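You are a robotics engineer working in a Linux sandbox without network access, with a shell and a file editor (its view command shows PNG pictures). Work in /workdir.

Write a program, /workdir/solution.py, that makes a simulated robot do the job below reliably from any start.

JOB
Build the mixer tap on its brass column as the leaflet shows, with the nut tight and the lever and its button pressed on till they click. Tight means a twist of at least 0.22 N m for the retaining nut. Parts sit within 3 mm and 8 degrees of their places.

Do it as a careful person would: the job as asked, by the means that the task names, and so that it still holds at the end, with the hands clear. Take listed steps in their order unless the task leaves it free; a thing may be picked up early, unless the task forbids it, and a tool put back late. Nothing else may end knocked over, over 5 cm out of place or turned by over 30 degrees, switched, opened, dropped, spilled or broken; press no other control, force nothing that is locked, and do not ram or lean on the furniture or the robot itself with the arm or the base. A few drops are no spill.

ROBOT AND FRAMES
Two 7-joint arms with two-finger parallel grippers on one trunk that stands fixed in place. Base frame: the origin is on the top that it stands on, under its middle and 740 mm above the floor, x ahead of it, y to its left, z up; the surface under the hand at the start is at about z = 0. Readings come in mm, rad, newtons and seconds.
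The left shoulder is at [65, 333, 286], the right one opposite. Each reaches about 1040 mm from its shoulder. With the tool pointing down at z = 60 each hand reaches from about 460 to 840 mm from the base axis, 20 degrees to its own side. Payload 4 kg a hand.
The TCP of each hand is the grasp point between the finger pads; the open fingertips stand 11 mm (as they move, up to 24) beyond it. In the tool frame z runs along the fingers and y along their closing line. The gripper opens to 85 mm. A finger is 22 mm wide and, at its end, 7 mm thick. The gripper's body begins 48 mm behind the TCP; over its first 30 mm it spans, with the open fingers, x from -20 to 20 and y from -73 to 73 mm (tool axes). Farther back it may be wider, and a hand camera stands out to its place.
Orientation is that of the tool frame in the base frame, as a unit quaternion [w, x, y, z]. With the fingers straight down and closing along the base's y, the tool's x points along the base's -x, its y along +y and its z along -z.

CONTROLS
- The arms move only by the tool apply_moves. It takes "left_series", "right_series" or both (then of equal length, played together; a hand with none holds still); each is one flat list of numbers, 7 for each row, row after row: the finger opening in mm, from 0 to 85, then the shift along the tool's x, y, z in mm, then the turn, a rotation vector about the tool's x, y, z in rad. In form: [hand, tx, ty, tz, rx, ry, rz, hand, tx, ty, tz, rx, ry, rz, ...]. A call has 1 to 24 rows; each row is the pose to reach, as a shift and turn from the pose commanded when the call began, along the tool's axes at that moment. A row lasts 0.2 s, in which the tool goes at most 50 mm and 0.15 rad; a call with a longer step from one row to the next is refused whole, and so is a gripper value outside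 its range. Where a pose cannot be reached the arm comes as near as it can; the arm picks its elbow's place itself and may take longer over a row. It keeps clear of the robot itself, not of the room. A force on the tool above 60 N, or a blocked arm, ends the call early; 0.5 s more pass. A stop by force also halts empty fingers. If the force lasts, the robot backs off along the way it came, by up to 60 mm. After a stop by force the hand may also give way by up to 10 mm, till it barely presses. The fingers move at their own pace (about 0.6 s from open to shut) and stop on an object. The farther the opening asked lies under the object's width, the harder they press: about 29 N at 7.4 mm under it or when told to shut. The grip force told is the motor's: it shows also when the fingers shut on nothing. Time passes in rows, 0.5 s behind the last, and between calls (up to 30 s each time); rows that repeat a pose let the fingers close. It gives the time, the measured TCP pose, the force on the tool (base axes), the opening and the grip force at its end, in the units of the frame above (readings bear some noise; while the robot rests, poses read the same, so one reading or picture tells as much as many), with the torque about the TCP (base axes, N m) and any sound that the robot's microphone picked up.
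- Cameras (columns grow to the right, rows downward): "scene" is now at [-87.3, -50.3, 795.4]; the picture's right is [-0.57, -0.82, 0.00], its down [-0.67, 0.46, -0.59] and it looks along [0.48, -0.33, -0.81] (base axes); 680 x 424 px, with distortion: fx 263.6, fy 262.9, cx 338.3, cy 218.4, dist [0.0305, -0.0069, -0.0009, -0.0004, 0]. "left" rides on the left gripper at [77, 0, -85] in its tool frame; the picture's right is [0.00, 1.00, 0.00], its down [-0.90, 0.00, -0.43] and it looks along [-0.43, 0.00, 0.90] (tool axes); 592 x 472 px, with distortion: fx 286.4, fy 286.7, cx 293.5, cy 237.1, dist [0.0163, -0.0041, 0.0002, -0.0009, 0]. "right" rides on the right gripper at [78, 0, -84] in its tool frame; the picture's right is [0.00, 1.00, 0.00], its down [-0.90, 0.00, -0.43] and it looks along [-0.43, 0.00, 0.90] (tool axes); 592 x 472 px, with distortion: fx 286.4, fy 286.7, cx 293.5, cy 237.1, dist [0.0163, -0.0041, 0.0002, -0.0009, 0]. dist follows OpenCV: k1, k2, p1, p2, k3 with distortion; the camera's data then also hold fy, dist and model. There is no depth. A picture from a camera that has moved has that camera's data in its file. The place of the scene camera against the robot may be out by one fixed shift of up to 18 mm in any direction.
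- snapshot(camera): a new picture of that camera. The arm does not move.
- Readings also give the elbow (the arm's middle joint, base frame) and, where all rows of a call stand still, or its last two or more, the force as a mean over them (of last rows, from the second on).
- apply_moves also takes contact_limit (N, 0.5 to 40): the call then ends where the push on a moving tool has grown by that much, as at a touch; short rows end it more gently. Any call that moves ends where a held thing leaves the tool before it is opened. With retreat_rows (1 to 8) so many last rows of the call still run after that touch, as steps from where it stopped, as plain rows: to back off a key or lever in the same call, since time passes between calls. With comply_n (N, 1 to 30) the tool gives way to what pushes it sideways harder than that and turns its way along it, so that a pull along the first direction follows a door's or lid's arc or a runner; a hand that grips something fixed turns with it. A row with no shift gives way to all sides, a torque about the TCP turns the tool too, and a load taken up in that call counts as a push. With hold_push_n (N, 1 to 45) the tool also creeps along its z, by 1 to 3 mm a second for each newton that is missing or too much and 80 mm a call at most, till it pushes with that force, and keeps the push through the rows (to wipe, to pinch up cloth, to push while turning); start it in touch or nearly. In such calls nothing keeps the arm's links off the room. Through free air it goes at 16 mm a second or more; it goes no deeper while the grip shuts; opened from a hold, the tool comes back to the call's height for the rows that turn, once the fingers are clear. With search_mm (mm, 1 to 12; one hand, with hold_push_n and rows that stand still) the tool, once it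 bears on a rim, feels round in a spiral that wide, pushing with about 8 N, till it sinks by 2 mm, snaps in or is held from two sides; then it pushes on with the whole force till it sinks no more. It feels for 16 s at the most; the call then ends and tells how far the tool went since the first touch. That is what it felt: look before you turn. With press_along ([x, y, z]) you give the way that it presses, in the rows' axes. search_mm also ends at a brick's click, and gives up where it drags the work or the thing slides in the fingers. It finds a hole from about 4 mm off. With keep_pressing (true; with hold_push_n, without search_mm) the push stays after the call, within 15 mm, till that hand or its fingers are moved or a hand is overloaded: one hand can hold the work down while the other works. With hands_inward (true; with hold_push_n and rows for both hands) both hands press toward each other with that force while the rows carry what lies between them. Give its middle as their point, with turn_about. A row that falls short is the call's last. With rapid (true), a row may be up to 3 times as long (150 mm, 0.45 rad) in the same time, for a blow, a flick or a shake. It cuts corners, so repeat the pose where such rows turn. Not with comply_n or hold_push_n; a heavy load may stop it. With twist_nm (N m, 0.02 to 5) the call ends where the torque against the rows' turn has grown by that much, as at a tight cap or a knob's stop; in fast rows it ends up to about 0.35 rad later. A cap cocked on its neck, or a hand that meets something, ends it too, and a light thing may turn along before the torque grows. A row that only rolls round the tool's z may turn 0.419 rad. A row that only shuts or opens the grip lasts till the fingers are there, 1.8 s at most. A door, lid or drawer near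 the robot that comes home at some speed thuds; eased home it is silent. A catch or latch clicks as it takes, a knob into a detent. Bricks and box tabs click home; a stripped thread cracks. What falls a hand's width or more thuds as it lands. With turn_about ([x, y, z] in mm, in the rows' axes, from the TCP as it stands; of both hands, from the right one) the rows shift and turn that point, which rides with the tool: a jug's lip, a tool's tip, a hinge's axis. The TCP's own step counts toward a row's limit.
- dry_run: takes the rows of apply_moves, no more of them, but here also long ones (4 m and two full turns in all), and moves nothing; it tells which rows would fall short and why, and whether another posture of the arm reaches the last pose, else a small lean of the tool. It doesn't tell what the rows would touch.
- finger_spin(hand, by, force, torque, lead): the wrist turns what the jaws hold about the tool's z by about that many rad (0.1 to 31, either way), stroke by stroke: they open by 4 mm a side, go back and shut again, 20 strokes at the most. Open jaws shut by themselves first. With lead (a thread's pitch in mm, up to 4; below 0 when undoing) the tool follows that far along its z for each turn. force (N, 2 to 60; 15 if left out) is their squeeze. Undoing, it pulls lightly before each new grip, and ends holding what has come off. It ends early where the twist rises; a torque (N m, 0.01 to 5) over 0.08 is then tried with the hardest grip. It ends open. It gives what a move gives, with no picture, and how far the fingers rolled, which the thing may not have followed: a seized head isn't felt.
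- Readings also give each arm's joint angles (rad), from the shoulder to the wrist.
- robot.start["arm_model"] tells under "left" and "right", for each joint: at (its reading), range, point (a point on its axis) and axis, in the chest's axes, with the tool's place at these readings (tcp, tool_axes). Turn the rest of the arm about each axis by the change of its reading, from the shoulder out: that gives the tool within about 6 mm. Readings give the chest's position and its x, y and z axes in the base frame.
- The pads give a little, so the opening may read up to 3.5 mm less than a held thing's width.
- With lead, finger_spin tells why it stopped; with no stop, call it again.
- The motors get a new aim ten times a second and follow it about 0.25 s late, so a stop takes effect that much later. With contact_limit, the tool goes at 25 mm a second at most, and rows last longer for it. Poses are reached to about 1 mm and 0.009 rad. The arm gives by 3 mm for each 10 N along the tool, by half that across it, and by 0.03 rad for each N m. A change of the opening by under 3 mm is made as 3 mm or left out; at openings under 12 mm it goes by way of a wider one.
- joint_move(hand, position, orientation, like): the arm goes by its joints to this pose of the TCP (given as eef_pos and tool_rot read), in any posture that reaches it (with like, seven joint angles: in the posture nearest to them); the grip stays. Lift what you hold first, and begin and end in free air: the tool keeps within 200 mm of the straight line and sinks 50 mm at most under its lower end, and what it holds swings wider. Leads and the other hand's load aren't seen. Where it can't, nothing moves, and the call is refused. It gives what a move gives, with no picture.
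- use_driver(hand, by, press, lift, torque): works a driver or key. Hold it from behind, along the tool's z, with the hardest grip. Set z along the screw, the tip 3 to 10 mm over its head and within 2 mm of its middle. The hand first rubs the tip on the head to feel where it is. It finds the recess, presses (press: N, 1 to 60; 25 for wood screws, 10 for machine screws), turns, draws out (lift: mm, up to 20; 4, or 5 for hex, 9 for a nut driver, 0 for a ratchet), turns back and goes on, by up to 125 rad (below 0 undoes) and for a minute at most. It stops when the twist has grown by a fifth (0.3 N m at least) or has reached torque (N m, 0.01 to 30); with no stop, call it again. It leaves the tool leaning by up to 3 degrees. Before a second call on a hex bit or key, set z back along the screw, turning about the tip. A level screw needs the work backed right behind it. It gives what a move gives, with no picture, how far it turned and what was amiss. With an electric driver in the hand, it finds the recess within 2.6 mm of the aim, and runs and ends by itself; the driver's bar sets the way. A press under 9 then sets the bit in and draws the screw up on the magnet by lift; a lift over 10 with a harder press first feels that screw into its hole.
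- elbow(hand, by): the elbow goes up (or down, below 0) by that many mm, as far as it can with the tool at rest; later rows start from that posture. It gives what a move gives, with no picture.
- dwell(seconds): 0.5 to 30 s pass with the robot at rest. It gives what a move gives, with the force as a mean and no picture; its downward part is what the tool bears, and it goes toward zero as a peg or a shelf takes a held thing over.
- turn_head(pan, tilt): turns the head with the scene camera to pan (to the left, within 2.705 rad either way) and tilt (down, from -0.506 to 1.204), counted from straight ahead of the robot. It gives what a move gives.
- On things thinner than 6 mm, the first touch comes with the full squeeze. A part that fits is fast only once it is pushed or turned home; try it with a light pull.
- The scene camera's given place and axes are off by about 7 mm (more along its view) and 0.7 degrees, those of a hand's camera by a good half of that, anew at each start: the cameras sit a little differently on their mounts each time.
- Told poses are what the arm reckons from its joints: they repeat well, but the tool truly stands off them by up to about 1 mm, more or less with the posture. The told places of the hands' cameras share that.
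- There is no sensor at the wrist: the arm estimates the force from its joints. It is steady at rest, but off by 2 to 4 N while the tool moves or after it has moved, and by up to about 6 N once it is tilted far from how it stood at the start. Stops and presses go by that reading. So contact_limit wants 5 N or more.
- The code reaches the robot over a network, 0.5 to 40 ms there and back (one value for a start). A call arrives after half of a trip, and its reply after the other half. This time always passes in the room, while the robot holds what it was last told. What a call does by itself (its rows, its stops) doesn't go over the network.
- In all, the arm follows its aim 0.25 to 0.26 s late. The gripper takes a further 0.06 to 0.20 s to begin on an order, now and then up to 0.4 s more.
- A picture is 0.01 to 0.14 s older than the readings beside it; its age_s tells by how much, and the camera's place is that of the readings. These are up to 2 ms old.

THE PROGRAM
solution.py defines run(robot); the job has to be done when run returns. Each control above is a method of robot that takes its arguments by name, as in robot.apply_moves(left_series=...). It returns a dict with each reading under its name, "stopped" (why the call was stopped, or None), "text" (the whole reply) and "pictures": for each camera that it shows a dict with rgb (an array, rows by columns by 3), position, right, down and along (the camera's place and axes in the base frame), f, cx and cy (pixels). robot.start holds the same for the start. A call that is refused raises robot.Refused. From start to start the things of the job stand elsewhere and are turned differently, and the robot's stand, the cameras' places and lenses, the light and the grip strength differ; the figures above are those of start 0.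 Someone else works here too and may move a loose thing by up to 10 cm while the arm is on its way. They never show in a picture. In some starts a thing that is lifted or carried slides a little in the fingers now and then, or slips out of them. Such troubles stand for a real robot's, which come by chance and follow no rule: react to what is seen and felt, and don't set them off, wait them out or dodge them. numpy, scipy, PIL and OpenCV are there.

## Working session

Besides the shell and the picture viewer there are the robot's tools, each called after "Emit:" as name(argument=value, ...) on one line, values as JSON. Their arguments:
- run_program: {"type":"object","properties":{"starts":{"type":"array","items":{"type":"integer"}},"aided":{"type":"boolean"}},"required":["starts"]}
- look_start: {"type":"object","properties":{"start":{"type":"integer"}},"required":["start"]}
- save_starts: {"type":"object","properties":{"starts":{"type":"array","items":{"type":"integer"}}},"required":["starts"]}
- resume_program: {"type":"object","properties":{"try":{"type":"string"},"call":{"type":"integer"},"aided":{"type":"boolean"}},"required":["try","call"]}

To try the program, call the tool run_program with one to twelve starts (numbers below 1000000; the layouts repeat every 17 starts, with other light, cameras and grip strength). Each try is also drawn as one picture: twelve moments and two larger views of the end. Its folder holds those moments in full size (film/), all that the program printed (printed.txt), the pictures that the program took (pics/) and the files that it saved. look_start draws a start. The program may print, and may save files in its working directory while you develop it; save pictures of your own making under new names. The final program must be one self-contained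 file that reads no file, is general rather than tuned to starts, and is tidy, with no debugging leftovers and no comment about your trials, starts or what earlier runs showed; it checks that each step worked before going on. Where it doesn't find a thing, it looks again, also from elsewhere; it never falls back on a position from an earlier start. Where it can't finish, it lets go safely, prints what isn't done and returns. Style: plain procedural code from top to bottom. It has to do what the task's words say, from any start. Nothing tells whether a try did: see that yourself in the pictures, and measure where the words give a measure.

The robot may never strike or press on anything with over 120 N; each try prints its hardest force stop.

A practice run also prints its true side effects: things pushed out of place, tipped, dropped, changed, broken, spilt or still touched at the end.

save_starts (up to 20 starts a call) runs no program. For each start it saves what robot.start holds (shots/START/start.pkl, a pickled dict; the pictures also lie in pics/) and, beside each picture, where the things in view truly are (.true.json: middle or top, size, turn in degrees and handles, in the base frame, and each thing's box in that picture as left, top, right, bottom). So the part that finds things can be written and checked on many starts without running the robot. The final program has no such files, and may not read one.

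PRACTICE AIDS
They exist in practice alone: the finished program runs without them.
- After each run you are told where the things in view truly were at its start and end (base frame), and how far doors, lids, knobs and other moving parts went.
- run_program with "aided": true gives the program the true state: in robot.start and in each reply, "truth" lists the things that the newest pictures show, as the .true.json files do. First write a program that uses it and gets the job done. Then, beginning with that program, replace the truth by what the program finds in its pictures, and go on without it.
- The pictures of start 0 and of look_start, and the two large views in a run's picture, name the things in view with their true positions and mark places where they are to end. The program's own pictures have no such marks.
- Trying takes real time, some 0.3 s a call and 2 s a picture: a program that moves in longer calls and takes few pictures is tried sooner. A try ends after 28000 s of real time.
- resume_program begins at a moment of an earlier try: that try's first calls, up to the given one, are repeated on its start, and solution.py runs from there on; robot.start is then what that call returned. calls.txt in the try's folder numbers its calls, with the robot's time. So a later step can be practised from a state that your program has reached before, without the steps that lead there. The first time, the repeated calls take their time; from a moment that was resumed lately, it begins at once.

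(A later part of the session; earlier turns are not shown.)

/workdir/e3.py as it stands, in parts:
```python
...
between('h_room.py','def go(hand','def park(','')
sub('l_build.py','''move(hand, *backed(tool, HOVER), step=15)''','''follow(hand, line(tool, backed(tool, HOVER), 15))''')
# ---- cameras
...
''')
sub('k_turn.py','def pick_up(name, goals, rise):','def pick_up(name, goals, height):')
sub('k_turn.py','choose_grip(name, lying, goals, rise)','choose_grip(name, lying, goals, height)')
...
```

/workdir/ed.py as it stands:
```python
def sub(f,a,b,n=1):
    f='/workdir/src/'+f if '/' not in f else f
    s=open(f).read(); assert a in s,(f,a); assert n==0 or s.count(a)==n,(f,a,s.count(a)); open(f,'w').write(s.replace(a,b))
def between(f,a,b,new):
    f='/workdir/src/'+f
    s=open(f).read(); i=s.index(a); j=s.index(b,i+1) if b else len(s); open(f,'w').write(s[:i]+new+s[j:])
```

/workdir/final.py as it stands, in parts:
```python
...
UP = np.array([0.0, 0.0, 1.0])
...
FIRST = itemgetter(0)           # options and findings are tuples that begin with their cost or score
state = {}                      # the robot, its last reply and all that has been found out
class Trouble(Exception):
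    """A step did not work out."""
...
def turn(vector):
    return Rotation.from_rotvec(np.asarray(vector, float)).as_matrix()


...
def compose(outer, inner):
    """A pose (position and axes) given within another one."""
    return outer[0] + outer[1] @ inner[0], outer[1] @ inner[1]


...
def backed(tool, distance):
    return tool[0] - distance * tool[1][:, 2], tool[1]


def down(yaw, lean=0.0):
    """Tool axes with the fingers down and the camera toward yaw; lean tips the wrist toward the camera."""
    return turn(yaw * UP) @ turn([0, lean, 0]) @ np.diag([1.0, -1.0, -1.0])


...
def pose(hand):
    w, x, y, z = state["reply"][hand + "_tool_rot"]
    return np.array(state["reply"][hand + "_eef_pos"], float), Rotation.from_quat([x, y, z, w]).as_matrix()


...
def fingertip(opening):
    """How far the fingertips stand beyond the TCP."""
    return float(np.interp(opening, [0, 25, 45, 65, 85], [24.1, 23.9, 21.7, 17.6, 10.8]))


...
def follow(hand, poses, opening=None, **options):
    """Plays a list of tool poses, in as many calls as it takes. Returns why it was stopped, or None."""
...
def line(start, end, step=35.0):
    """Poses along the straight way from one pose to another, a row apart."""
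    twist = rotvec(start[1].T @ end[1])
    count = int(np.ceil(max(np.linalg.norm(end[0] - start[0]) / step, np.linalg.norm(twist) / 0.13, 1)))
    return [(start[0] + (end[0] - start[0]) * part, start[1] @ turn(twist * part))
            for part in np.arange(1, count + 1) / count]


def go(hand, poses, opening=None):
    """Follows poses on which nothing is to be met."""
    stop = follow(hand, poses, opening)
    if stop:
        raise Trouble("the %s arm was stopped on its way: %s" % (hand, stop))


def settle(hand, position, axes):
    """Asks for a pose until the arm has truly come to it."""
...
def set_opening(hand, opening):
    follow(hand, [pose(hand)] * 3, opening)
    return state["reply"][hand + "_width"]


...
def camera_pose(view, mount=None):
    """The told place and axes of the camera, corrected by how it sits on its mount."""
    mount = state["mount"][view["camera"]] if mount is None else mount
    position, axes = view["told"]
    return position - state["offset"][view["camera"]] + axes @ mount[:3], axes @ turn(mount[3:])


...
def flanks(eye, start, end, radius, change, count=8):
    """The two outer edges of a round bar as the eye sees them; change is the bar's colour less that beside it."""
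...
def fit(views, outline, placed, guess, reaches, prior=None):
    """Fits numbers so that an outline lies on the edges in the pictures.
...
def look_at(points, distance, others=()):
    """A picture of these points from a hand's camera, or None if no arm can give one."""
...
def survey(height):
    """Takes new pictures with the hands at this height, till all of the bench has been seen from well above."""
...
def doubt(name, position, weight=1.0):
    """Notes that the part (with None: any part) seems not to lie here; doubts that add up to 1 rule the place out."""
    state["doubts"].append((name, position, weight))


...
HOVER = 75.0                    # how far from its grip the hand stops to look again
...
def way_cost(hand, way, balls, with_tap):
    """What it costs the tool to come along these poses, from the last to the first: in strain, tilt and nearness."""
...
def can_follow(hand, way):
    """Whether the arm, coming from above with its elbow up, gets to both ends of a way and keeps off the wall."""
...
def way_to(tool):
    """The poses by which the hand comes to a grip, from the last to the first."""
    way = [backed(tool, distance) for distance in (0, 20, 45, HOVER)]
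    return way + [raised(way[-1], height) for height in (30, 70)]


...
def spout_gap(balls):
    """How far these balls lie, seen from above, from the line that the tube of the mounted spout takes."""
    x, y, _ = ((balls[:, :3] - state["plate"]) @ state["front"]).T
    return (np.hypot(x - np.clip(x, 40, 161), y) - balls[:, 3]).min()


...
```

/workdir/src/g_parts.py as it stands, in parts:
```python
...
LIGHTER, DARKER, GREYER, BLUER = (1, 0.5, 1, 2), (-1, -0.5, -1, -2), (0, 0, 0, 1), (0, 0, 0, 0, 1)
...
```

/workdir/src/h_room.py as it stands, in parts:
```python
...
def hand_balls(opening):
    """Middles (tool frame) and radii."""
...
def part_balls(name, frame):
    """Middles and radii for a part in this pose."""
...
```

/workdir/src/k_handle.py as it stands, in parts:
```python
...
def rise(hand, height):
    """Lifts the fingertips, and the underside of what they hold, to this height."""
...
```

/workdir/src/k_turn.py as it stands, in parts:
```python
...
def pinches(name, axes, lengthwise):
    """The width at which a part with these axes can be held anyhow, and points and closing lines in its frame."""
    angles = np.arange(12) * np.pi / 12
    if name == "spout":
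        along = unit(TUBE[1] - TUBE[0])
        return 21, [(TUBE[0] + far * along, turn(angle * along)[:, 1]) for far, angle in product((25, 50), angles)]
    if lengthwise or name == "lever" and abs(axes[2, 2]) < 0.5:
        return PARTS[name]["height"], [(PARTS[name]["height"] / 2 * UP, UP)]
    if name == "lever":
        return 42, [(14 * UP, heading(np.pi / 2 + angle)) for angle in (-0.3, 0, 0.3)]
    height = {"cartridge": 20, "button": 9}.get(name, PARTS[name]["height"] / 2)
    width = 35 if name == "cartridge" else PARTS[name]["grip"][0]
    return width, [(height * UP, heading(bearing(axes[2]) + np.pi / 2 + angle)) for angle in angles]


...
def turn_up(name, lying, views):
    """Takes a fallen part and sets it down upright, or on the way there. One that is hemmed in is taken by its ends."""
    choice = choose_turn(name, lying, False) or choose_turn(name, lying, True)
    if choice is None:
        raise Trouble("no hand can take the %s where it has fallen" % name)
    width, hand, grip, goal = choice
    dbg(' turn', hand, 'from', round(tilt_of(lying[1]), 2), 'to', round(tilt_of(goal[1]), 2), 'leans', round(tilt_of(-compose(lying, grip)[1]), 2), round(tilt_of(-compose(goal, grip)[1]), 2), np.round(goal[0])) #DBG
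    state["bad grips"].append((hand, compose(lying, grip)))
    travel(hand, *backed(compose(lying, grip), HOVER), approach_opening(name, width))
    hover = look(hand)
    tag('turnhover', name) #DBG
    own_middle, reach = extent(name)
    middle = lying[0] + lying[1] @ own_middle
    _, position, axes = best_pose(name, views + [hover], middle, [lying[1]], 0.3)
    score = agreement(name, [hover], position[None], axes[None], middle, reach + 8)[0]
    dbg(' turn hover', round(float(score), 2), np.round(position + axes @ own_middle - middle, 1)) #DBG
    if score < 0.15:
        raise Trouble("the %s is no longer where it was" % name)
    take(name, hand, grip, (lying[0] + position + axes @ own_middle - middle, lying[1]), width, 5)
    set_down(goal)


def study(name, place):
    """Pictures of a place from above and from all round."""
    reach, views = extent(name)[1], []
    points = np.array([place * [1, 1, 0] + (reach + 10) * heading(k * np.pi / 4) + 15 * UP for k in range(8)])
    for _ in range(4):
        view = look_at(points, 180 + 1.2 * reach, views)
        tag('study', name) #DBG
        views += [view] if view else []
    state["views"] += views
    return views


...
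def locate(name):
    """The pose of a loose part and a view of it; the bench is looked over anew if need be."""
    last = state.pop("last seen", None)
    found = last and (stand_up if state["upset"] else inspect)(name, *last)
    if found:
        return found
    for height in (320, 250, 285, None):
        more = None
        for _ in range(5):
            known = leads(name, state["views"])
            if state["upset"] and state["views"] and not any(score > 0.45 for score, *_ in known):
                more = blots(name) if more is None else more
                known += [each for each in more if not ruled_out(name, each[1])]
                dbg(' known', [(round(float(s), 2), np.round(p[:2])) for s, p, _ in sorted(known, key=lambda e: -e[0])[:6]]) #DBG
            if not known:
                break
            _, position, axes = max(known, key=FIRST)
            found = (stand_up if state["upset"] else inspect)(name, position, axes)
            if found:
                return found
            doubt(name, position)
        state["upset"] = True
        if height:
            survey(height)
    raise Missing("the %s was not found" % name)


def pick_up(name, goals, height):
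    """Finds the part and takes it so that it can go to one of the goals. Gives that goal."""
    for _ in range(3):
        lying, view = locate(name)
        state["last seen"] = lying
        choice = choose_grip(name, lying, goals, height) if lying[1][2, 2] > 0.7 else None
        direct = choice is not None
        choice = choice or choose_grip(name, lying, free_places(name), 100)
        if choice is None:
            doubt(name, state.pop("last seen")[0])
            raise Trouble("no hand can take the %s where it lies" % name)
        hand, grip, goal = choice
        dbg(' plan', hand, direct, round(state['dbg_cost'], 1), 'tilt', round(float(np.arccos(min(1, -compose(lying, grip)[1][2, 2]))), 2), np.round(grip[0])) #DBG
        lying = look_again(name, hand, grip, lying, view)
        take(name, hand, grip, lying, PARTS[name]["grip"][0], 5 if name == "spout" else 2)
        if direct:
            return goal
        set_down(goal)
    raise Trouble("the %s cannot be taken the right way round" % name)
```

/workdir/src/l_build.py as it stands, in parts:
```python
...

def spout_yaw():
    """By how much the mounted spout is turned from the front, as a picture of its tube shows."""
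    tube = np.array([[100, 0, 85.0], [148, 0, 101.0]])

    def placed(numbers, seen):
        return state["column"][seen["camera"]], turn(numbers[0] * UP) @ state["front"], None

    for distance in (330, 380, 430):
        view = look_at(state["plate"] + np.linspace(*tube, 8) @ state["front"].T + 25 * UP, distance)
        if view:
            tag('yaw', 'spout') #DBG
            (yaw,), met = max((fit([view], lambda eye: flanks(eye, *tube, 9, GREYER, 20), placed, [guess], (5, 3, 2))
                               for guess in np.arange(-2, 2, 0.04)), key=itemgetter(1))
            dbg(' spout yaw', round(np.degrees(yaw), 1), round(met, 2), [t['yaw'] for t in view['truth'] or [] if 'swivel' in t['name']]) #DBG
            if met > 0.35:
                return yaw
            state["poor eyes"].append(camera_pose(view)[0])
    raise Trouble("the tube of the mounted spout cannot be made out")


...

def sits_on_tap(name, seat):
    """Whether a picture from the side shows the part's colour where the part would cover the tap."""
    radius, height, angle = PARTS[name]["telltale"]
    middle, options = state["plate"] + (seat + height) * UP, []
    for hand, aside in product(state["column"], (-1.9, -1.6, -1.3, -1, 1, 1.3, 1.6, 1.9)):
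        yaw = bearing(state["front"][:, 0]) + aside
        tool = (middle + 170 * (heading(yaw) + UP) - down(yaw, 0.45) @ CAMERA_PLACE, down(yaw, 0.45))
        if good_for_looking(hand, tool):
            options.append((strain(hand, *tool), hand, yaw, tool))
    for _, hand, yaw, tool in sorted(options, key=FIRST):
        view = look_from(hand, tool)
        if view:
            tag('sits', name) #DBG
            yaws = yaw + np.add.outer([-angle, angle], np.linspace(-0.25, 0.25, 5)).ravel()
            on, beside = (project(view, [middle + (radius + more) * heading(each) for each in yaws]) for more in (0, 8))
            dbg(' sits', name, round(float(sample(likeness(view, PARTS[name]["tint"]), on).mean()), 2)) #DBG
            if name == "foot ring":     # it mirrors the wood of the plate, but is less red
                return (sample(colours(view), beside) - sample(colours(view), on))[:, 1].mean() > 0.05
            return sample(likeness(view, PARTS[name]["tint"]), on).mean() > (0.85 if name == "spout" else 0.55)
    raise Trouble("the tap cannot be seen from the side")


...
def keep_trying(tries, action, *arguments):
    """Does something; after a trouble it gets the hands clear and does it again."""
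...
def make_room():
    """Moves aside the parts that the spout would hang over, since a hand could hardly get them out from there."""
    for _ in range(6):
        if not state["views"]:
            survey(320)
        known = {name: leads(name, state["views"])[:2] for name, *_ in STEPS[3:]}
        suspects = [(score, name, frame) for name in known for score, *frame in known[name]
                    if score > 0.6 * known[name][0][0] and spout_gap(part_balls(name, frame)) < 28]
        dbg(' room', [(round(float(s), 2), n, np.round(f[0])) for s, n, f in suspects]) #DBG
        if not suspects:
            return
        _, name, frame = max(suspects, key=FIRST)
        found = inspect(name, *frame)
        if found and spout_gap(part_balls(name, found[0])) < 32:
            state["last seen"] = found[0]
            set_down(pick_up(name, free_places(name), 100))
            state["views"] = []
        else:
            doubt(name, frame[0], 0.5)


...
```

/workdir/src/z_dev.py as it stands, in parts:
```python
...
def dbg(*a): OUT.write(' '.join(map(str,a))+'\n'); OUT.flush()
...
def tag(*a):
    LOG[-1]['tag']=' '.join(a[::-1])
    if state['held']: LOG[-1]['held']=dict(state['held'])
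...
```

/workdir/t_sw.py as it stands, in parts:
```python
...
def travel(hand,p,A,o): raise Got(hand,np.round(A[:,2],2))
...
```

```bash
cd /workdir && cat runs/052_start3408/log.txt | cut -c1-200
```

```text
 spout yaw 0.7 0.6 [-89.0]
(3.141592653589793, 0, np.float64(-0.20000000000000018))
None
shut 21.1
0 None [-0.9  2.2  0.4] [-2.2  4.1  0.1] 21.1 [([311.0, -437.0, 78.0], -88.0)]
0.02 None [-0.6  0.5  0.4] [-2.3  5.5  1.9] 21.8 [([311.0, -437.0, 78.0], -88.0)]
0.04 None [-0.3 -0.6  0.2] [-1.8  4.2  2.4] 22.1 [([311.0, -438.0, 78.0], -87.0)]
0.06 None [-0.6 -0.4  0.2] [-2.8  1.6  2.5] 22.1 [([311.0, -440.0, 78.0], -86.0)]
0.09 None [-0.1 -0.9 -0.1] [-4.5 -0.   4.3] 22.1 [([312.0, -442.0, 78.0], -85.0)]
0.12 None [-0.5 -0.4 -0.1] [-5.3 -1.2  2.9] 22.1 [([312.0, -444.0, 78.0], -83.0)]
0.16 None [-0.5  0.2  0.2] [-4.8 -1.3  4.9] 21.8 [([312.0, -448.0, 78.0], -80.0)]
0.2 None [-0.1 -0.5 -0.1] [-7.6 -2.   4.6] 21.8 [([313.0, -450.0, 78.0], -78.0)]
0.16 None [-0.6  2.1 -0.2] [-4.8  3.3  4. ] 21.1 [([313.0, -449.0, 78.0], -79.0)]
0.12 None [-0.5  1.7  0.4] [-6.6  5.3  1.9] 21.1 [([312.0, -445.0, 78.0], -82.0)]
0.08 None [-0.2  0.8  0.2] [-4.8  6.7  3.7] 21.8 [([312.0, -442.0, 78.0], -84.0)]
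0.04 None [ 0.3 -0.5  0.1] [-6.7  7.7  2.5] 22.1 [([311.0, -438.0, 78.0], -87.0)]
0 None [ 0.1 -0.1  0.4] [-5.7  6.9  2.6] 21.8 [([311.0, -436.0, 78.0], -89.0)]
 spout yaw 1.4 0.75 [-89.0]
calls 44 pics 15 q3 0.59 t 1316.5 real 119 cpu 4 MB 129
```

```bash
cd /workdir && python - <<'E'
from ed import *
s=open('src/l_build.py').read()
i=s.index('def spout_yaw():'); j=s.index('def sits_on_tap(')
open('src/l_build.py','w').write(s[:i]+s[j:])
open('src/k_spout.py','w').write('''

# ---------------------------------------------------------------- swinging the mounted spout
# Its swivel is the angle by which it is turned from the front.

def measure_swivel():
    """Finds the swivel from a picture of the spout's tube."""
    tube = np.array([[100, 0, 85.0], [148, 0, 101.0]])

    def placed(numbers, seen):
        return state["column"][seen["camera"]], turn(numbers[0] * UP) @ state["front"], None

    expected = state["plate"] + np.linspace(*tube, 8) @ (turn(state["swivel"] * UP) @ state["front"]).T
    for distance in (330, 380, 430):
        view = look_at(expected + 25 * UP, distance)
        if view:
            tag('yaw', 'spout') #DBG
            (yaw,), met = max((fit([view], lambda eye: flanks(eye, *tube, 9, GREYER, 20), placed, [guess], (5, 3, 2))
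                               for guess in np.arange(-2, 2, 0.04)), key=itemgetter(1))
            dbg(' spout yaw', round(np.degrees(yaw), 1), round(met, 2), [t['yaw'] for t in view['truth'] or [] if 'swivel' in t['name']]) #DBG
            if met > 0.35:
                state["swivel"] = yaw
                return yaw
            state["poor eyes"].append(camera_pose(view)[0])
    raise Trouble("the tube of the mounted spout cannot be made out")


def swings(target):
    """Cost, hand and arc for each way to swing the spout to this swivel by its tube."""
    options, angles = [], np.linspace(state["swivel"], target, 3 + int(abs(target - state["swivel"]) / 0.08))
    for (hand, column), side, lean, roll in product(state["column"].items(), (0, np.pi), (-0.3, 0, 0.3),
                                                    np.arange(-0.8, 0.81, 0.2)):
        grip = backed((np.array([130, 0, 95]), turn([roll, 0, 0]) @ down(side, lean)), fingertip(21) - 11)
        arc, cost = [compose((column, turn(angle * UP) @ state["front"]), grip) for angle in angles], 0
        for index in (-1, len(arc) // 2, 0):
            state["swivel"] = angles[index]
            cost += way_cost(hand, way_to(arc[index]), hand_balls(50), True)
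        if np.isfinite(cost) and can_follow(hand, arc) and can_follow(hand, arc[::-1]):
            options.append((cost, hand, arc))
    return options


def swing_spout(*targets):
    """Swings the spout to the first of these swivels that a hand can bring it to."""
    for target in targets:
        options = swings(target)
        if options:
            break
    else:
        raise Trouble("no hand can take the mounted spout")
    _, hand, arc = min(options, key=FIRST)
    dbg(' swing', hand, round(state['swivel'], 3), round(target, 3)) #DBG
    travel(hand, *backed(arc[0], HOVER), 50)
    if not follow(hand, line(pose(hand), arc[0], 4), contact_limit=7):
        set_opening(hand, 0)
        if not follow(hand, arc, contact_limit=15):
            settle(hand, *arc[-1])
        state["swivel"] = target
        dbg('  swung', np.round((pose(hand)[0] - arc[-1][0]) @ state['front'], 1), state['reply'][hand + '_width'], np.round(state['reply'][hand + '_contact_force'] @ state['front'], 1)) #DBG
        set_opening(hand, 50)
    go(hand, line(pose(hand), backed(pose(hand), 50), 12))
    rise(hand, 142)


def straighten_spout(tolerance):
    """Sees to it that the spout points to the front; a swing that missed by a little is aimed off the next time."""
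    aim = None
    for _ in range(5):
        yaw = measure_swivel()
        if abs(yaw) < tolerance:
            return
        aim = 0.0 if aim is None or abs(yaw) > 0.08 else aim - 0.7 * yaw
        swing_spout(aim)
    raise Trouble("the spout does not point to the front")


def swing_away(balls, nearness):
    """Swings the spout aside if it is mounted and hangs this near over some balls. Gives whether it did."""
    if "spout" not in state["built"] or abs(state["swivel"]) > 0.5 or spout_gap(balls) > nearness:
        return False
    side = np.copysign(1, (balls[0, :3] - state["plate"]) @ state["front"][:, 1])
    swing_spout(-1.2 * side, 1.2 * side, -0.8 * side, 0.8 * side)
    measure_swivel()
    return True
''')
sub('k_turn.py','''    if choice is None:
        raise Trouble("no hand can take the %s where it has fallen" % name)
''','''    if choice is None:
        if swing_away(part_balls(name, lying), 90):
            state["last seen"] = lying
        raise Trouble("no hand can take the %s where it has fallen" % name)
''')
sub('k_turn.py','''        state["upset"] = True
        if height:
''','''        state["upset"] = True
        if height == 285:
            swing_away(np.array([[*state["plate"], 0]]), np.inf)
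        if height:
''')
sub('k_turn.py','''    for _ in range(3):
        lying, view = locate(name)
        state["last seen"] = lying
''','''    for _ in range(4):
        lying, view = locate(name)
        state["last seen"] = lying
        if swing_away(part_balls(name, lying), 20):
            continue
''')
sub('k_turn.py','''        if choice is None:
            doubt(name, state.pop("last seen")[0])
''','''        if choice is None:
            if not swing_away(part_balls(name, lying), 90):
                doubt(name, state.pop("last seen")[0])
''')
sub('l_build.py','''    for _ in range(6):
        if not state["views"]:
            survey(320)
        known''','''    survey(320)
    for _ in range(6):
        known''')
sub('l_build.py','''            state["views"] = []
        else:
''','''            survey(320)
        else:
''')
sub('l_build.py','''    if name == "spout":
        keep_trying(3, straighten_spout, 0.02)
''','''    if name == "spout" or abs(state["swivel"]) > 0.1:
        keep_trying(3, straighten_spout, 0.02)
''')
E
ls src/[a-s]_*.py; sed -n '/^def make_room/,$p' src/l_build.py; cat t_sw.py
```

```text
src/a_head.py
src/b_arm.py
src/c_move.py
src/d_cam.py
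src/e_fit.py
src/f_plate.py
src/g_parts.py
src/h_room.py
src/i_find.py
src/j_fallen.py
src/j_grasp.py
src/k_handle.py
src/k_spout.py
src/k_turn.py
src/l_build.py
src/m_start.py
src/n_main.py
def make_room():
    """Moves aside the parts that the spout would hang over, since a hand could hardly get them out from there."""
    survey(320)
    for _ in range(6):
        known = {name: leads(name, state["views"])[:2] for name, *_ in STEPS[3:]}
        suspects = [(score, name, frame) for name in known for score, *frame in known[name]
                    if score > 0.6 * known[name][0][0] and spout_gap(part_balls(name, frame)) < 28]
        dbg(' room', [(round(float(s), 2), n, np.round(f[0])) for s, n, f in suspects]) #DBG
        if not suspects:
            return
        _, name, frame = max(suspects, key=FIRST)
        found = inspect(name, *frame)
        if found and spout_gap(part_balls(name, found[0])) < 32:
            state["last seen"] = found[0]
            set_down(pick_up(name, free_places(name), 100))
            survey(320)
        else:
            doubt(name, frame[0], 0.5)


def do_step(name, top, seat, slack):
    state.update({"top": top, "bad grips": [], "poor eyes": [], "lost over tap": False})
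    if name == "spout":
        keep_trying(8, make_room)
    state["last seen"], clicks = None, state["clicks"]
    if PROBE: sits_on_tap(name, seat) #DBG
    keep_trying(12, put_on, name, seat, slack)
    if PROBE: sits_on_tap(name, seat) #DBG
    state["built"].append(name)
    state["top"] = max(top, seat + PARTS[name]["height"])
    if name == "spout" or abs(state["swivel"]) > 0.1:
        keep_trying(3, straighten_spout, 0.02)
    if name == "nut":
        keep_trying(3, tighten)
    if name == "lever":
        keep_trying(2, press_home, name, 165.5, 26, clicks)
    if name == "button":
        keep_trying(2, press_home, name, 175, 14, clicks)
    dbg(' T built', [(t['name'], t['centre'], t['tilt']) for t in state.get('snap truth') or [] if t['name'] == RENAME.get(name, name)]) #DBG
    state["done"] += 1
__name__='x'
exec(open('t_cover.py').read())
class Got(Exception): pass
def travel(hand,p,A,o): raise Got(hand,np.round(A[:,2],2))
for key in '41_1006,41_1019,41_2000,41_2002,41_2003,41_2004,41_2007,41_2008'.split(','):
    setup(key,None); out=[]
    for built,top in ((ORDER[:3],98),(ORDER,175)):
        state['built']=built; state['top']=top
        for yaw in (-0.3,-0.03,0.03,0.3):
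            try: swing_spout(yaw)
            except Got as g: out.append('%s%s'%(g.args[0][0],g.args[1][:2]))
            except Trouble: out.append('NONE')
    print(key,np.round(state['plate'][:2]),*out)
```

```bash
cd /workdir; ls; ls src; cat src/k_spout.py; wc -l src/*.py
```

```text
cal.pkl
dev.py
e1.py
e2.py
e3.py
e4.py
e5.py
ed.py
final.py
final_051.py
lg.sh
lib0.py
main0.py
mk.sh
mkfinal.py
mkres.py
mont.py
pics
runs
shots
show.py
solution.py
src
src_bak_0945
src_bak_1100
src_bak_1230
src_bak_1340
src_bak_1540
src_bak_1955
start0
t_cal.py
t_cal2.py
t_cart.sh
t_close.py
t_col.py
t_colr.py
t_cov2.py
t_cover.py
t_det.py
t_detr.py
t_e.py
t_el.py
t_el2.py
t_fall.py
t_fit2.py
t_foot.py
t_foot2.py
t_geo.py
t_geo2.py
t_geo3.py
t_geo4.py
t_hem.py
t_hold.py
t_hub.py
t_kin.py
t_leads.py
t_lk.py
t_map.py
t_over.py
t_pix.py
t_pl.py
t_pl2.py
t_pl3.py
t_plan.py
t_reg.py
t_ring.py
t_shadow.py
t_side.py
t_side2.py
t_sight.py
t_sit.py
t_sits.py
t_sits2.py
t_slip.py
t_slips.py
t_sp.py
t_sp2.py
t_spot.py
t_survey.py
t_sw.py
t_top.py
t_tr.py
t_turn.py
t_up.py
t_up2.py
t_up3.py
t_up4.py
t_up5.py
t_up6.py
t_up7.py
t_v.py
t_w.py
t_w2.py
t_w3.py
t_x.py
t_yaw.py
t_yw.py
t_z.py
v
x1.py
a_head.py
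b_arm.py
c_move.py
d_cam.py
e_fit.py
f_plate.py
g_parts.py
h_room.py
i_find.py
j_fallen.py
j_grasp.py
k_handle.py
k_spout.py
k_turn.py
l_build.py
m_start.py
n_main.py
t1.py
t2.py
t3.py
t3lib.py
t4.py
y1.py
y2.py
y3.py
y4.py
y5.py
z_dev.py
z_lib.py


# ---------------------------------------------------------------- swinging the mounted spout
# Its swivel is the angle by which it is turned from the front.

def measure_swivel():
    """Finds the swivel from a picture of the spout's tube."""
    tube = np.array([[100, 0, 85.0], [148, 0, 101.0]])

    def placed(numbers, seen):
        return state["column"][seen["camera"]], turn(numbers[0] * UP) @ state["front"], None

    expected = state["plate"] + np.linspace(*tube, 8) @ (turn(state["swivel"] * UP) @ state["front"]).T
    for distance in (330, 380, 430):
        view = look_at(expected + 25 * UP, distance)
        if view:
            tag('yaw', 'spout') #DBG
            (yaw,), met = max((fit([view], lambda eye: flanks(eye, *tube, 9, GREYER, 20), placed, [guess], (5, 3, 2))
                               for guess in np.arange(-2, 2, 0.04)), key=itemgetter(1))
            dbg(' spout yaw', round(np.degrees(yaw), 1), round(met, 2), [t['yaw'] for t in view['truth'] or [] if 'swivel' in t['name']]) #DBG
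            if met > 0.35:
                state["swivel"] = yaw
                return yaw
            state["poor eyes"].append(camera_pose(view)[0])
    raise Trouble("the tube of the mounted spout cannot be made out")


def swings(target):
    """Cost, hand and arc for each way to swing the spout to this swivel by its tube."""
    options, angles = [], np.linspace(state["swivel"], target, 3 + int(abs(target - state["swivel"]) / 0.08))
    for (hand, column), side, lean, roll in product(state["column"].items(), (0, np.pi), (-0.3, 0, 0.3),
                                                    np.arange(-0.8, 0.81, 0.2)):
        grip = backed((np.array([130, 0, 95]), turn([roll, 0, 0]) @ down(side, lean)), fingertip(21) - 11)
        arc, cost = [compose((column, turn(angle * UP) @ state["front"]), grip) for angle in angles], 0
        for index in (-1, len(arc) // 2, 0):
            state["swivel"] = angles[index]
            cost += way_cost(hand, way_to(arc[index]), hand_balls(50), True)
        if np.isfinite(cost) and can_follow(hand, arc) and can_follow(hand, arc[::-1]):
            options.append((cost, hand, arc))
    return options


def swing_spout(*targets):
    """Swings the spout to the first of these swivels that a hand can bring it to."""
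    for target in targets:
        options = swings(target)
        if options:
            break
    else:
        raise Trouble("no hand can take the mounted spout")
    _, hand, arc = min(options, key=FIRST)
    dbg(' swing', hand, round(state['swivel'], 3), round(target, 3)) #DBG
    travel(hand, *backed(arc[0], HOVER), 50)
    if not follow(hand, line(pose(hand), arc[0], 4), contact_limit=7):
        set_opening(hand, 0)
        if not follow(hand, arc, contact_limit=15):
            settle(hand, *arc[-1])
        state["swivel"] = target
        dbg('  swung', np.round((pose(hand)[0] - arc[-1][0]) @ state['front'], 1), state['reply'][hand + '_width'], np.round(state['reply'][hand + '_contact_force'] @ state['front'], 1)) #DBG
        set_opening(hand, 50)
    go(hand, line(pose(hand), backed(pose(hand), 50), 12))
    rise(hand, 142)


def straighten_spout(tolerance):
    """Sees to it that the spout points to the front; a swing that missed by a little is aimed off the next time."""
    aim = None
    for _ in range(5):
        yaw = measure_swivel()
        if abs(yaw) < tolerance:
            return
        aim = 0.0 if aim is None or abs(yaw) > 0.08 else aim - 0.7 * yaw
        swing_spout(aim)
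    raise Trouble("the spout does not point to the front")


def swing_away(balls, nearness):
    """Swings the spout aside if it is mounted and hangs this near over some balls. Gives whether it did."""
    if "spout" not in state["built"] or abs(state["swivel"]) > 0.5 or spout_gap(balls) > nearness:
        return False
    side = np.copysign(1, (balls[0, :3] - state["plate"]) @ state["front"][:, 1])
    swing_spout(-1.2 * side, 1.2 * side, -0.8 * side, 0.8 * side)
    measure_swivel()
    return True
    82 src/a_head.py
    76 src/b_arm.py
   121 src/c_move.py
   116 src/d_cam.py
   133 src/e_fit.py
    52 src/f_plate.py
    98 src/g_parts.py
   151 src/h_room.py
   288 src/i_find.py
   194 src/j_fallen.py
   145 src/j_grasp.py
   148 src/k_handle.py
    84 src/k_spout.py
   212 src/k_turn.py
   228 src/l_build.py
    74 src/m_start.py
    23 src/n_main.py
    25 src/t1.py
    88 src/t2.py
    98 src/t3.py
    96 src/t3lib.py
   111 src/t4.py
    77 src/y1.py
    77 src/y2.py
    99 src/y3.py
    36 src/y4.py
   103 src/y5.py
    90 src/z_dev.py
    70 src/z_lib.py
  3195 total
```

```bash
cd /workdir; cat src/a_head.py src/b_arm.py src/c_move.py src/h_room.py
```

```text
"""Builds the mixer tap on its brass column. Lengths are in mm, angles in rad, forces in N."""
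from functools import lru_cache
from itertools import islice, product
from operator import itemgetter

import cv2
import numpy as np
from scipy.spatial.transform import Rotation

HANDS = ("left", "right")
UP = np.array([0.0, 0.0, 1.0])
WRIST = 309.5                   # from the wrist's middle to the TCP
UPPER_ARM, FOREARM = 420.8, 314.3
FIRST = itemgetter(0)           # options and findings are tuples that begin with their cost or score

state = {}                      # the robot, its last reply and all that has been found out


class Trouble(Exception):
    """A step did not work out."""


class Missing(Trouble):
    """A part is nowhere to be seen."""


class View(dict):
    """A picture and its camera's data; it is hashable so that what is worked out from it can be kept for a while."""
    __hash__ = object.__hash__


# ---------------------------------------------------------------- geometry

def turn(vector):
    return Rotation.from_rotvec(np.asarray(vector, float)).as_matrix()


def rotvec(matrix):
    return Rotation.from_matrix(matrix).as_rotvec()


def unit(vector):
    return np.asarray(vector, float) / np.linalg.norm(vector)


def wrap(angle):
    return (angle + np.pi) % (2 * np.pi) - np.pi


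def heading(angle):
    return np.array([np.cos(angle), np.sin(angle), 0.0])


def bearing(vector):
    return float(np.arctan2(vector[1], vector[0]))


def tilt_of(axes):
    return float(np.arccos(np.clip(axes[2, 2], -1, 1)))


def compose(outer, inner):
    """A pose (position and axes) given within another one."""
    return outer[0] + outer[1] @ inner[0], outer[1] @ inner[1]


def inverse(frame):
    return -frame[1].T @ frame[0], frame[1].T


def raised(frame, height):
    return frame[0] + height * UP, frame[1]


def backed(tool, distance):
    return tool[0] - distance * tool[1][:, 2], tool[1]


def down(yaw, lean=0.0):
    """Tool axes with the fingers down and the camera toward yaw; lean tips the wrist toward the camera."""
    return turn(yaw * UP) @ turn([0, lean, 0]) @ np.diag([1.0, -1.0, -1.0])


# ---------------------------------------------------------------- the arms

def pose(hand):
    w, x, y, z = state["reply"][hand + "_tool_rot"]
    return np.array(state["reply"][hand + "_eef_pos"], float), Rotation.from_quat([x, y, z, w]).as_matrix()


def joints(hand):
    return np.array(state["reply"][hand + "_joint angles"], float)


def shoulder(hand):
    base = state["model"][hand]["point"][0]
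    return np.array([base[0], base[1], 0.0]) + state["chest"]


def fingertip(opening):
    """How far the fingertips stand beyond the TCP."""
    return float(np.interp(opening, [0, 25, 45, 65, 85], [24.1, 23.9, 21.7, 17.6, 10.8]))


def forward(hand, angles):
    """Tool position and axes, and the joints' points and axes, for seven joint angles."""
    model = state["model"][hand]
    steps = Rotation.from_rotvec(np.array(model["axis"]) * (angles - model["at"])[:, None]).as_matrix()
    axes, shift, points, directions = np.eye(3), state["chest"], [], []
    for point, axis, step in zip(np.array(model["point"]), np.array(model["axis"]), steps):
        points.append(axes @ point + shift)
        directions.append(axes @ axis)
        axes = axes @ step
        shift = points[-1] - axes @ point
    tool = axes @ np.array(model["tool_axes"]).T
    return axes @ model["tcp"] + shift, tool, np.array(points), np.array(directions)


def nudged(hand, angles, tool, free):
    """Joint angles that come nearer to a tool pose by a turn of the free joints, and how far off the tool was."""
    tcp, axes, points, directions = forward(hand, angles)
    error = np.concatenate([(tool[0] - tcp) / 300, rotvec(tool[1] @ axes.T)])
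    slope = np.vstack([np.cross(directions, tcp - points).T / 300, directions.T]) * free
    step = np.linalg.solve(slope.T @ slope + 1e-4 * np.eye(7), slope.T @ error)
    return angles + step / max(1.0, np.abs(step).max() / 0.5), np.linalg.norm(error)


def posture(hand, position, axes):
    """Joint angles with the elbow straight above the line from shoulder to wrist, or None if out of reach."""
    reach = position - WRIST * axes[:, 2] - shoulder(hand)
    span = np.linalg.norm(reach)
    if not 252 < span < 715:
        return None
    side = 1 if hand == "right" else -1
    bend = np.arccos((span ** 2 - UPPER_ARM ** 2 - FOREARM ** 2) / (2 * UPPER_ARM * FOREARM))
    pitch = np.arccos(reach[2] / span) - np.arcsin(FOREARM * np.sin(bend) / span)
    roll = wrap(bearing(axes[:, 0]) - bearing(reach))
    angles = np.array([side * bearing(reach), pitch, 0, bend, 0, np.pi - pitch - bend, side * roll])
    limits = np.array(state["model"][hand]["range"])
    for _ in range(25):
        angles, error = nudged(hand, angles, (position, axes), [1, 1, 0, 1, 1, 1, 1])
        if error < 2e-3:
            if angles[5] < 0:       # the same pose with the wrist bent the usual way
                angles[4:] = angles[4] + np.pi, -angles[5], angles[6] + np.pi
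            angles = wrap(angles)
            return angles if ((angles > limits[:, 0] + 0.03) & (angles < limits[:, 1] - 0.03)).all() else None
    return None


def elbow_way(hand, angles, poses):
    """Where the elbow will be at these poses, which the arm follows with the least turn of its joints."""
    places = []
    for tool in poses:
        for _ in range(2):
            moved = nudged(hand, angles, tool, np.ones(7))[0]
            angles = moved if abs(moved[6]) < 3.0 else nudged(hand, angles, tool, [1, 1, 1, 1, 1, 1, 0])[0]
        places.append(forward(hand, angles)[2][3])
    return np.array(places)

def call(name, **arguments):
    """Uses one control of the robot and keeps its reply."""
    try:
        reply = getattr(state["robot"], name)(**arguments)
    except state["robot"].Refused as refusal:
        raise Trouble("%s was refused: %s" % (name, refusal))
    if "t" in reply:
        state["reply"] = reply
    if "snap" in str(reply.get("heard")):
        state["clicks"] += 1
    trace(name, reply) #DBG
    return reply


def series(hand, start, poses, opening):
    """The rows that take the tool from a start through these poses."""
    position, axes = start
    rows, twist = [], np.zeros(3)
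    for row_position, row_axes in poses:
        short = rotvec(axes.T @ row_axes)
        long = short - 2 * np.pi * short / max(np.linalg.norm(short), 1e-9)
        twist = long if np.linalg.norm(long - twist) < np.linalg.norm(short - twist) else short
        rows.append([opening, *(axes.T @ (row_position - position)), *twist])
    return {hand + "_series": [float(number) for row in rows for number in row]}


def follow(hand, poses, opening=None, **options):
    """Plays a list of tool poses, in as many calls as it takes. Returns why it was stopped, or None."""
    if opening is not None:
        state["opening"][hand] = opening
    start = pose(hand)
    for first in range(0, len(poses), 20):
        chunk = poses[first:first + 20]
        reply = call("apply_moves", **series(hand, start, chunk, state["opening"][hand]), **options)
        if reply["stopped"]:
            return reply["stopped"]
        start = chunk[-1]
    return None


def line(start, end, step=35.0):
    """Poses along the straight way from one pose to another, a row apart."""
    twist = rotvec(start[1].T @ end[1])
    count = int(np.ceil(max(np.linalg.norm(end[0] - start[0]) / step, np.linalg.norm(twist) / 0.13, 1)))
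    return [(start[0] + (end[0] - start[0]) * part, start[1] @ turn(twist * part))
            for part in np.arange(1, count + 1) / count]


def go(hand, poses, opening=None):
    """Follows poses on which nothing is to be met."""
    stop = follow(hand, poses, opening)
    if stop:
        raise Trouble("the %s arm was stopped on its way: %s" % (hand, stop))


def settle(hand, position, axes):
    """Asks for a pose until the arm has truly come to it."""
    for _ in range(3):
        here, tool = pose(hand)
        if np.linalg.norm(here - position) < 0.4 and np.linalg.norm(rotvec(axes @ tool.T)) < 0.006:
            return
        go(hand, line((here, tool), (position, axes), 10) + [(position, axes)])


def set_opening(hand, opening):
    follow(hand, [pose(hand)] * 3, opening)
    return state["reply"][hand + "_width"]


def reposture(hand, position, axes):
    """Goes to a pose by the joints, ending with the elbow up."""
    x, y, z, w = Rotation.from_matrix(axes).as_quat()
    angles = posture(hand, position, axes)
    if angles is None:
        raise Trouble("the %s arm cannot reach %s" % (hand, np.round(position)))
    call("joint_move", hand=hand, position=position.tolist(), orientation=[w, x, y, z], like=angles.tolist())


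def polar(hand, position, axes):
    """A pose as wrist place (from the shoulder), roll against the arm's plane, and the remaining lean."""
    reach = position - WRIST * axes[:, 2] - shoulder(hand)
    lean = np.cross(-UP, axes[:, 2])
    lean = lean * np.arccos(np.clip(-axes[2, 2], -1, 1)) / max(np.linalg.norm(lean), 1e-9)
    yaw = bearing((turn(-lean) @ axes)[:, 0])
    return reach, wrap(yaw - bearing(reach)), turn(-yaw * UP) @ lean


def swing(hand, start, end):
    """Poses from start to end that keep the wrist off the shoulder and the last joint off its stop."""
    (reach0, roll0, lean0), (reach1, roll1, lean1) = polar(hand, *start), polar(hand, *end)
    if np.linalg.norm(start[0] - pose(hand)[0]) < 400 and abs(roll0) > 2.2:
        told = joints(hand)[6] * (1 if hand == "right" else -1)
        roll0 = told + wrap(roll0 - told) if abs(told) > 1.6 else roll0
    radius0, radius1 = np.hypot(*reach0[:2]), np.hypot(*reach1[:2])
    dense = []
    for part in np.linspace(0, 1, 300):
        azimuth = bearing(reach0) + part * (bearing(reach1) - bearing(reach0))
        chord = reach0 + part * (reach1 - reach0)
        radius = max(chord @ heading(azimuth), min(radius0 + part * (radius1 - radius0), 300))
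        yaw = azimuth + roll0 + part * (roll1 - roll0)
        axes = turn(yaw * UP) @ turn(lean0 + part * (lean1 - lean0)) @ down(0)
        dense.append((shoulder(hand) + radius * heading(azimuth) + chord[2] * UP + WRIST * axes[:, 2], axes))
    poses, last = [], dense[0]
    for here in dense[1:-1]:
        if np.linalg.norm(here[0] - last[0]) > 32 or np.linalg.norm(rotvec(last[1].T @ here[1])) > 0.115:
            poses.append(here)
            last = here
    return poses + [end]


def in_reach(hand, poses):
    """Asks the robot whether the arm can follow these poses from where it is."""
    picks = np.unique(np.linspace(0, len(poses) - 1, 24).round().astype(int))
    try:
        reply = call("dry_run", **series(hand, pose(hand), [poses[i] for i in picks], state["opening"][hand]))
    except Trouble:
        dbg('REFUSED') #DBG
        return False
    if "fall short" in reply["text"]: dbg(reply['text'][:200]) #DBG
    return "fall short" not in reply["text"]


# ---------------------------------------------------------------- keeping clear of things
# A block is a rounded box: middle, axes, half sizes and radius. The hand and what it holds are a set of balls.

LOOSE_TOP = 100.0               # nothing that lies about on the bench is taller
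LEAFLET_LEAN = 0.49
WALL = 580.0                    # how far to the right of the column the arms may go


def bar(start, end, radius):
    """The block of a round bar."""
    along = np.subtract(end, start)
    axes = turn(bearing(along) * UP) @ turn([0, -np.arctan2(along[2], np.hypot(*along[:2])), 0])
    return np.add(start, end) / 2, axes, np.array([np.linalg.norm(along) / 2, 0, 0]), radius


def leaflet_block(foot, yaw, half_width):
    axes = turn(yaw * UP) @ turn([0, LEAFLET_LEAN, 0])
    return foot + axes @ [40, 0, 150], axes, np.array([40, half_width, 150]), 0.0


def blocks(with_tap=True):
    """The robot's own posts, the walls, the plate and the leaflet, and the tap as far as it is built."""
    found = [bar(shoulder(hand) * [1, 1, 0], shoulder(hand), 52) for hand in HANDS] + [bar([0, 0, 0], [0, 0, 750], 48)]
    if "plate" in state:
        middle, front = state["plate"], state["front"]
        found += [(middle, front, np.array([59, 78, PLATE_TOP]), 0.0), state["leaflet"],
                  (middle + front @ [-850, 0, 0], front, np.array([500, 2000, 2000]), 0.0),
                  (middle + front @ [0, WALL + 500, 0], front, np.array([2000, 500, 2000]), 0.0)]
        if "spout" in state["built"]:
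            swivel = turn(state["swivel"] * UP) @ front
            found += [bar(middle + swivel @ [40, 0, 65], middle + swivel @ [156, 0, 108], 11),
                      bar(middle + swivel @ [160, 0, 80], middle + swivel @ [160.1, 0, 104], 12)]
        if with_tap:
            found.append((middle, front, np.array([12, 12, state["top"] - 10]), 16.0))
            if "lever" in state["built"]:
                found.append(bar(middle + front @ [20, 0, 160], middle + front @ [90, 0, 168], 10))
    return found


def gaps(points, with_tap=True):
    """How far each point is from the nearest block."""
    least = np.full(points.shape[:-1], 999.0)
    for middle, axes, half, radius in blocks(with_tap):
        beyond = np.abs((points - middle) @ axes) - half
        gap = np.linalg.norm(np.maximum(beyond, 0), axis=-1) + np.minimum(beyond.max(axis=-1), 0)
        least = np.minimum(least, gap - radius)
    return least


def hand_balls(opening):
    """Middles (tool frame) and radii."""
    gap, tip = opening / 2, fingertip(opening)
    finger = [(x, gap + y, tip - z, radius) for x in (-7, 7) for y, z, radius in ((3.5, 4, 4), (4, 16, 5), (6, 30, 6))]
    finger += [(0, gap + 12, tip - 50, 14), (0, gap / 2 + 32, -55, 20), (72, 25, -105, 22)]
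    body = [(0, 0, -110, 42), (0, 0, -170, 48), (0, 0, -240, 50), (0, 0, -310, 55)]
    return np.array([(x, side * y, z, radius) for x, y, z, radius in finger for side in (-1, 1)] + body)


def part_balls(name, frame):
    """Middles and radii for a part in this pose."""
    radius, height = PARTS[name]["radius"], PARTS[name]["height"]
    small = min(radius, height / 2)
    balls = [(*((radius - small) * heading(angle)[:2]), z, small)
             for angle in np.arange(8) * np.pi / 4 for z in (small, height - small)]
    if name == "spout":
        balls += [(x, 0, 10 + 0.38 * x, 11) for x in range(40, 161, 12)] + [(160, 0, 42, 12)]
    if name == "lever":
        balls += [(x, 0, 16 + 0.15 * x, 8) for x in range(26, 91, 8)]
    balls = np.array(balls)
    return np.column_stack([balls_at(balls, [frame])[0], balls[:, 3]])


def balls_at(balls, poses):
    """Where the balls' middles are at each of these poses."""
    return np.array([position + balls[:, :3] @ axes.T for position, axes in poses])


def clearance(balls, poses, with_tap=True):
    """How near the balls come to a block at any of these poses."""
    return float((gaps(balls_at(balls, poses), with_tap) - balls[:, 3]).min())


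def elbow_clear(hand, angles, poses):
    """Whether the elbow keeps off the side wall while the tool follows these poses from these joint angles."""
    if "plate" not in state:
        return True
    return ((elbow_way(hand, angles, poses) - state["plate"]) @ state["front"][:, 1]).max() < WALL - 60


def travel(hand, position, axes, opening=None):
    """Goes to a pose over all that is in the way; by the joints where the tool's own way is not open."""
    end = (np.asarray(position, float), axes)
    other = HANDS[hand == "left"]
    if not state["parked"][other]:
        park(other)
    state["parked"][hand] = False
    balls = hand_balls(max(state["opening"][hand], opening or 0))
    if state["held"] and state["held"]["hand"] == hand:
        balls = np.vstack([balls, part_balls(state["held"]["name"], state["held"]["pose"])])
    start, poses = pose(hand), None
    for height in range(110, 400, 15):
        over = [raised(tool, max(height - tool[0][2], 0)) for tool in (start, end)]
        across = over[:1] + swing(hand, *over)
        middles, steps = balls_at(balls, across), np.arange(len(across))
        room = (gaps(middles) - balls[:, 3]).min(axis=1)
        wanted = np.minimum(np.minimum(room[0] + 3 * steps, room[-1] + 3 * steps[::-1]) - 1, min(12, 400 - height))
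        if (middles[..., 2] - balls[:, 3]).min() > LOOSE_TOP and (room > wanted).all():
            poses = line(start, over[0]) + across[1:] + line(over[1], end)
            break
    if poses and not elbow_clear(hand, joints(hand), poses): dbg('  elbow', hand, np.round(joints(hand), 1), np.round(elbow_way(hand, joints(hand), poses).min(axis=0))) #DBG
    if poses is None or not elbow_clear(hand, joints(hand), poses) or not in_reach(hand, poses):
        over = [raised(tool, max(350 - tool[0][2], 0)) for tool in (start, end)]
        dbg('joint move', hand, np.round(end[0])) #DBG
        if not in_reach(hand, line(start, over[0])):
            over[0] = raised(start, max(230 - start[0][2], 0))
        go(hand, line(start, over[0]))
        if posture(hand, *over[1]) is None:
            over[1] = raised(end, max(250 - end[0][2], 0))
        reposture(hand, *over[1])
        poses = line(pose(hand), end)
        if not elbow_clear(hand, joints(hand), poses) or not in_reach(hand, poses):
            raise Trouble("the %s arm cannot come down at %s" % (hand, np.round(end[0])))
    go(hand, poses, opening)


def park(hand):
    """Lifts the hand clear of everything, in front of its shoulder, with the elbow up."""
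    state["parked"] = dict.fromkeys(HANDS, True)
    tool = (shoulder(hand) * [1, 1, 0] + [330, 0, 330], down(0))
    travel(hand, *tool, None if state["held"] else 85)
    if abs(joints(hand)[2]) > 0.8:
        dbg('untwist', hand, np.round(joints(hand), 1)) #DBG
        reposture(hand, *tool)
    state["parked"][hand] = True


def strain(hand, position, axes):
    """A cost for awkward poses: an arm that is long, folded or upright, a wrist rolled far, a reach across or back."""
    reach = position - WRIST * axes[:, 2] - shoulder(hand)
    span, roll = np.linalg.norm(reach), abs(wrap(bearing(axes[:, 0]) - bearing(reach)))
    to_other_arm = np.hypot(*(reach + shoulder(hand) - shoulder(HANDS[hand == "left"]))[:2])
    if not 256 < span < 712 or to_other_arm < 140:
        return np.inf
    elbow = np.arccos((UPPER_ARM ** 2 + span ** 2 - FOREARM ** 2) / (2 * UPPER_ARM * span))
    pitch = np.arccos(reach[2] / span) - elbow
    across = position[1] * (1 if hand == "right" else -1)
    return (max(span - 560, 0) / 80 + max(285 - span, 0) / 30 + 15 * max(0.1 - pitch, 0) + 0.15 * roll
            + 4 * max(roll - 2.3, 0) + max(across, 0) / 150 + 5 * max(abs(bearing(reach)) - 1.45, 0)
            + max(220 - to_other_arm, 0) / 30)
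```

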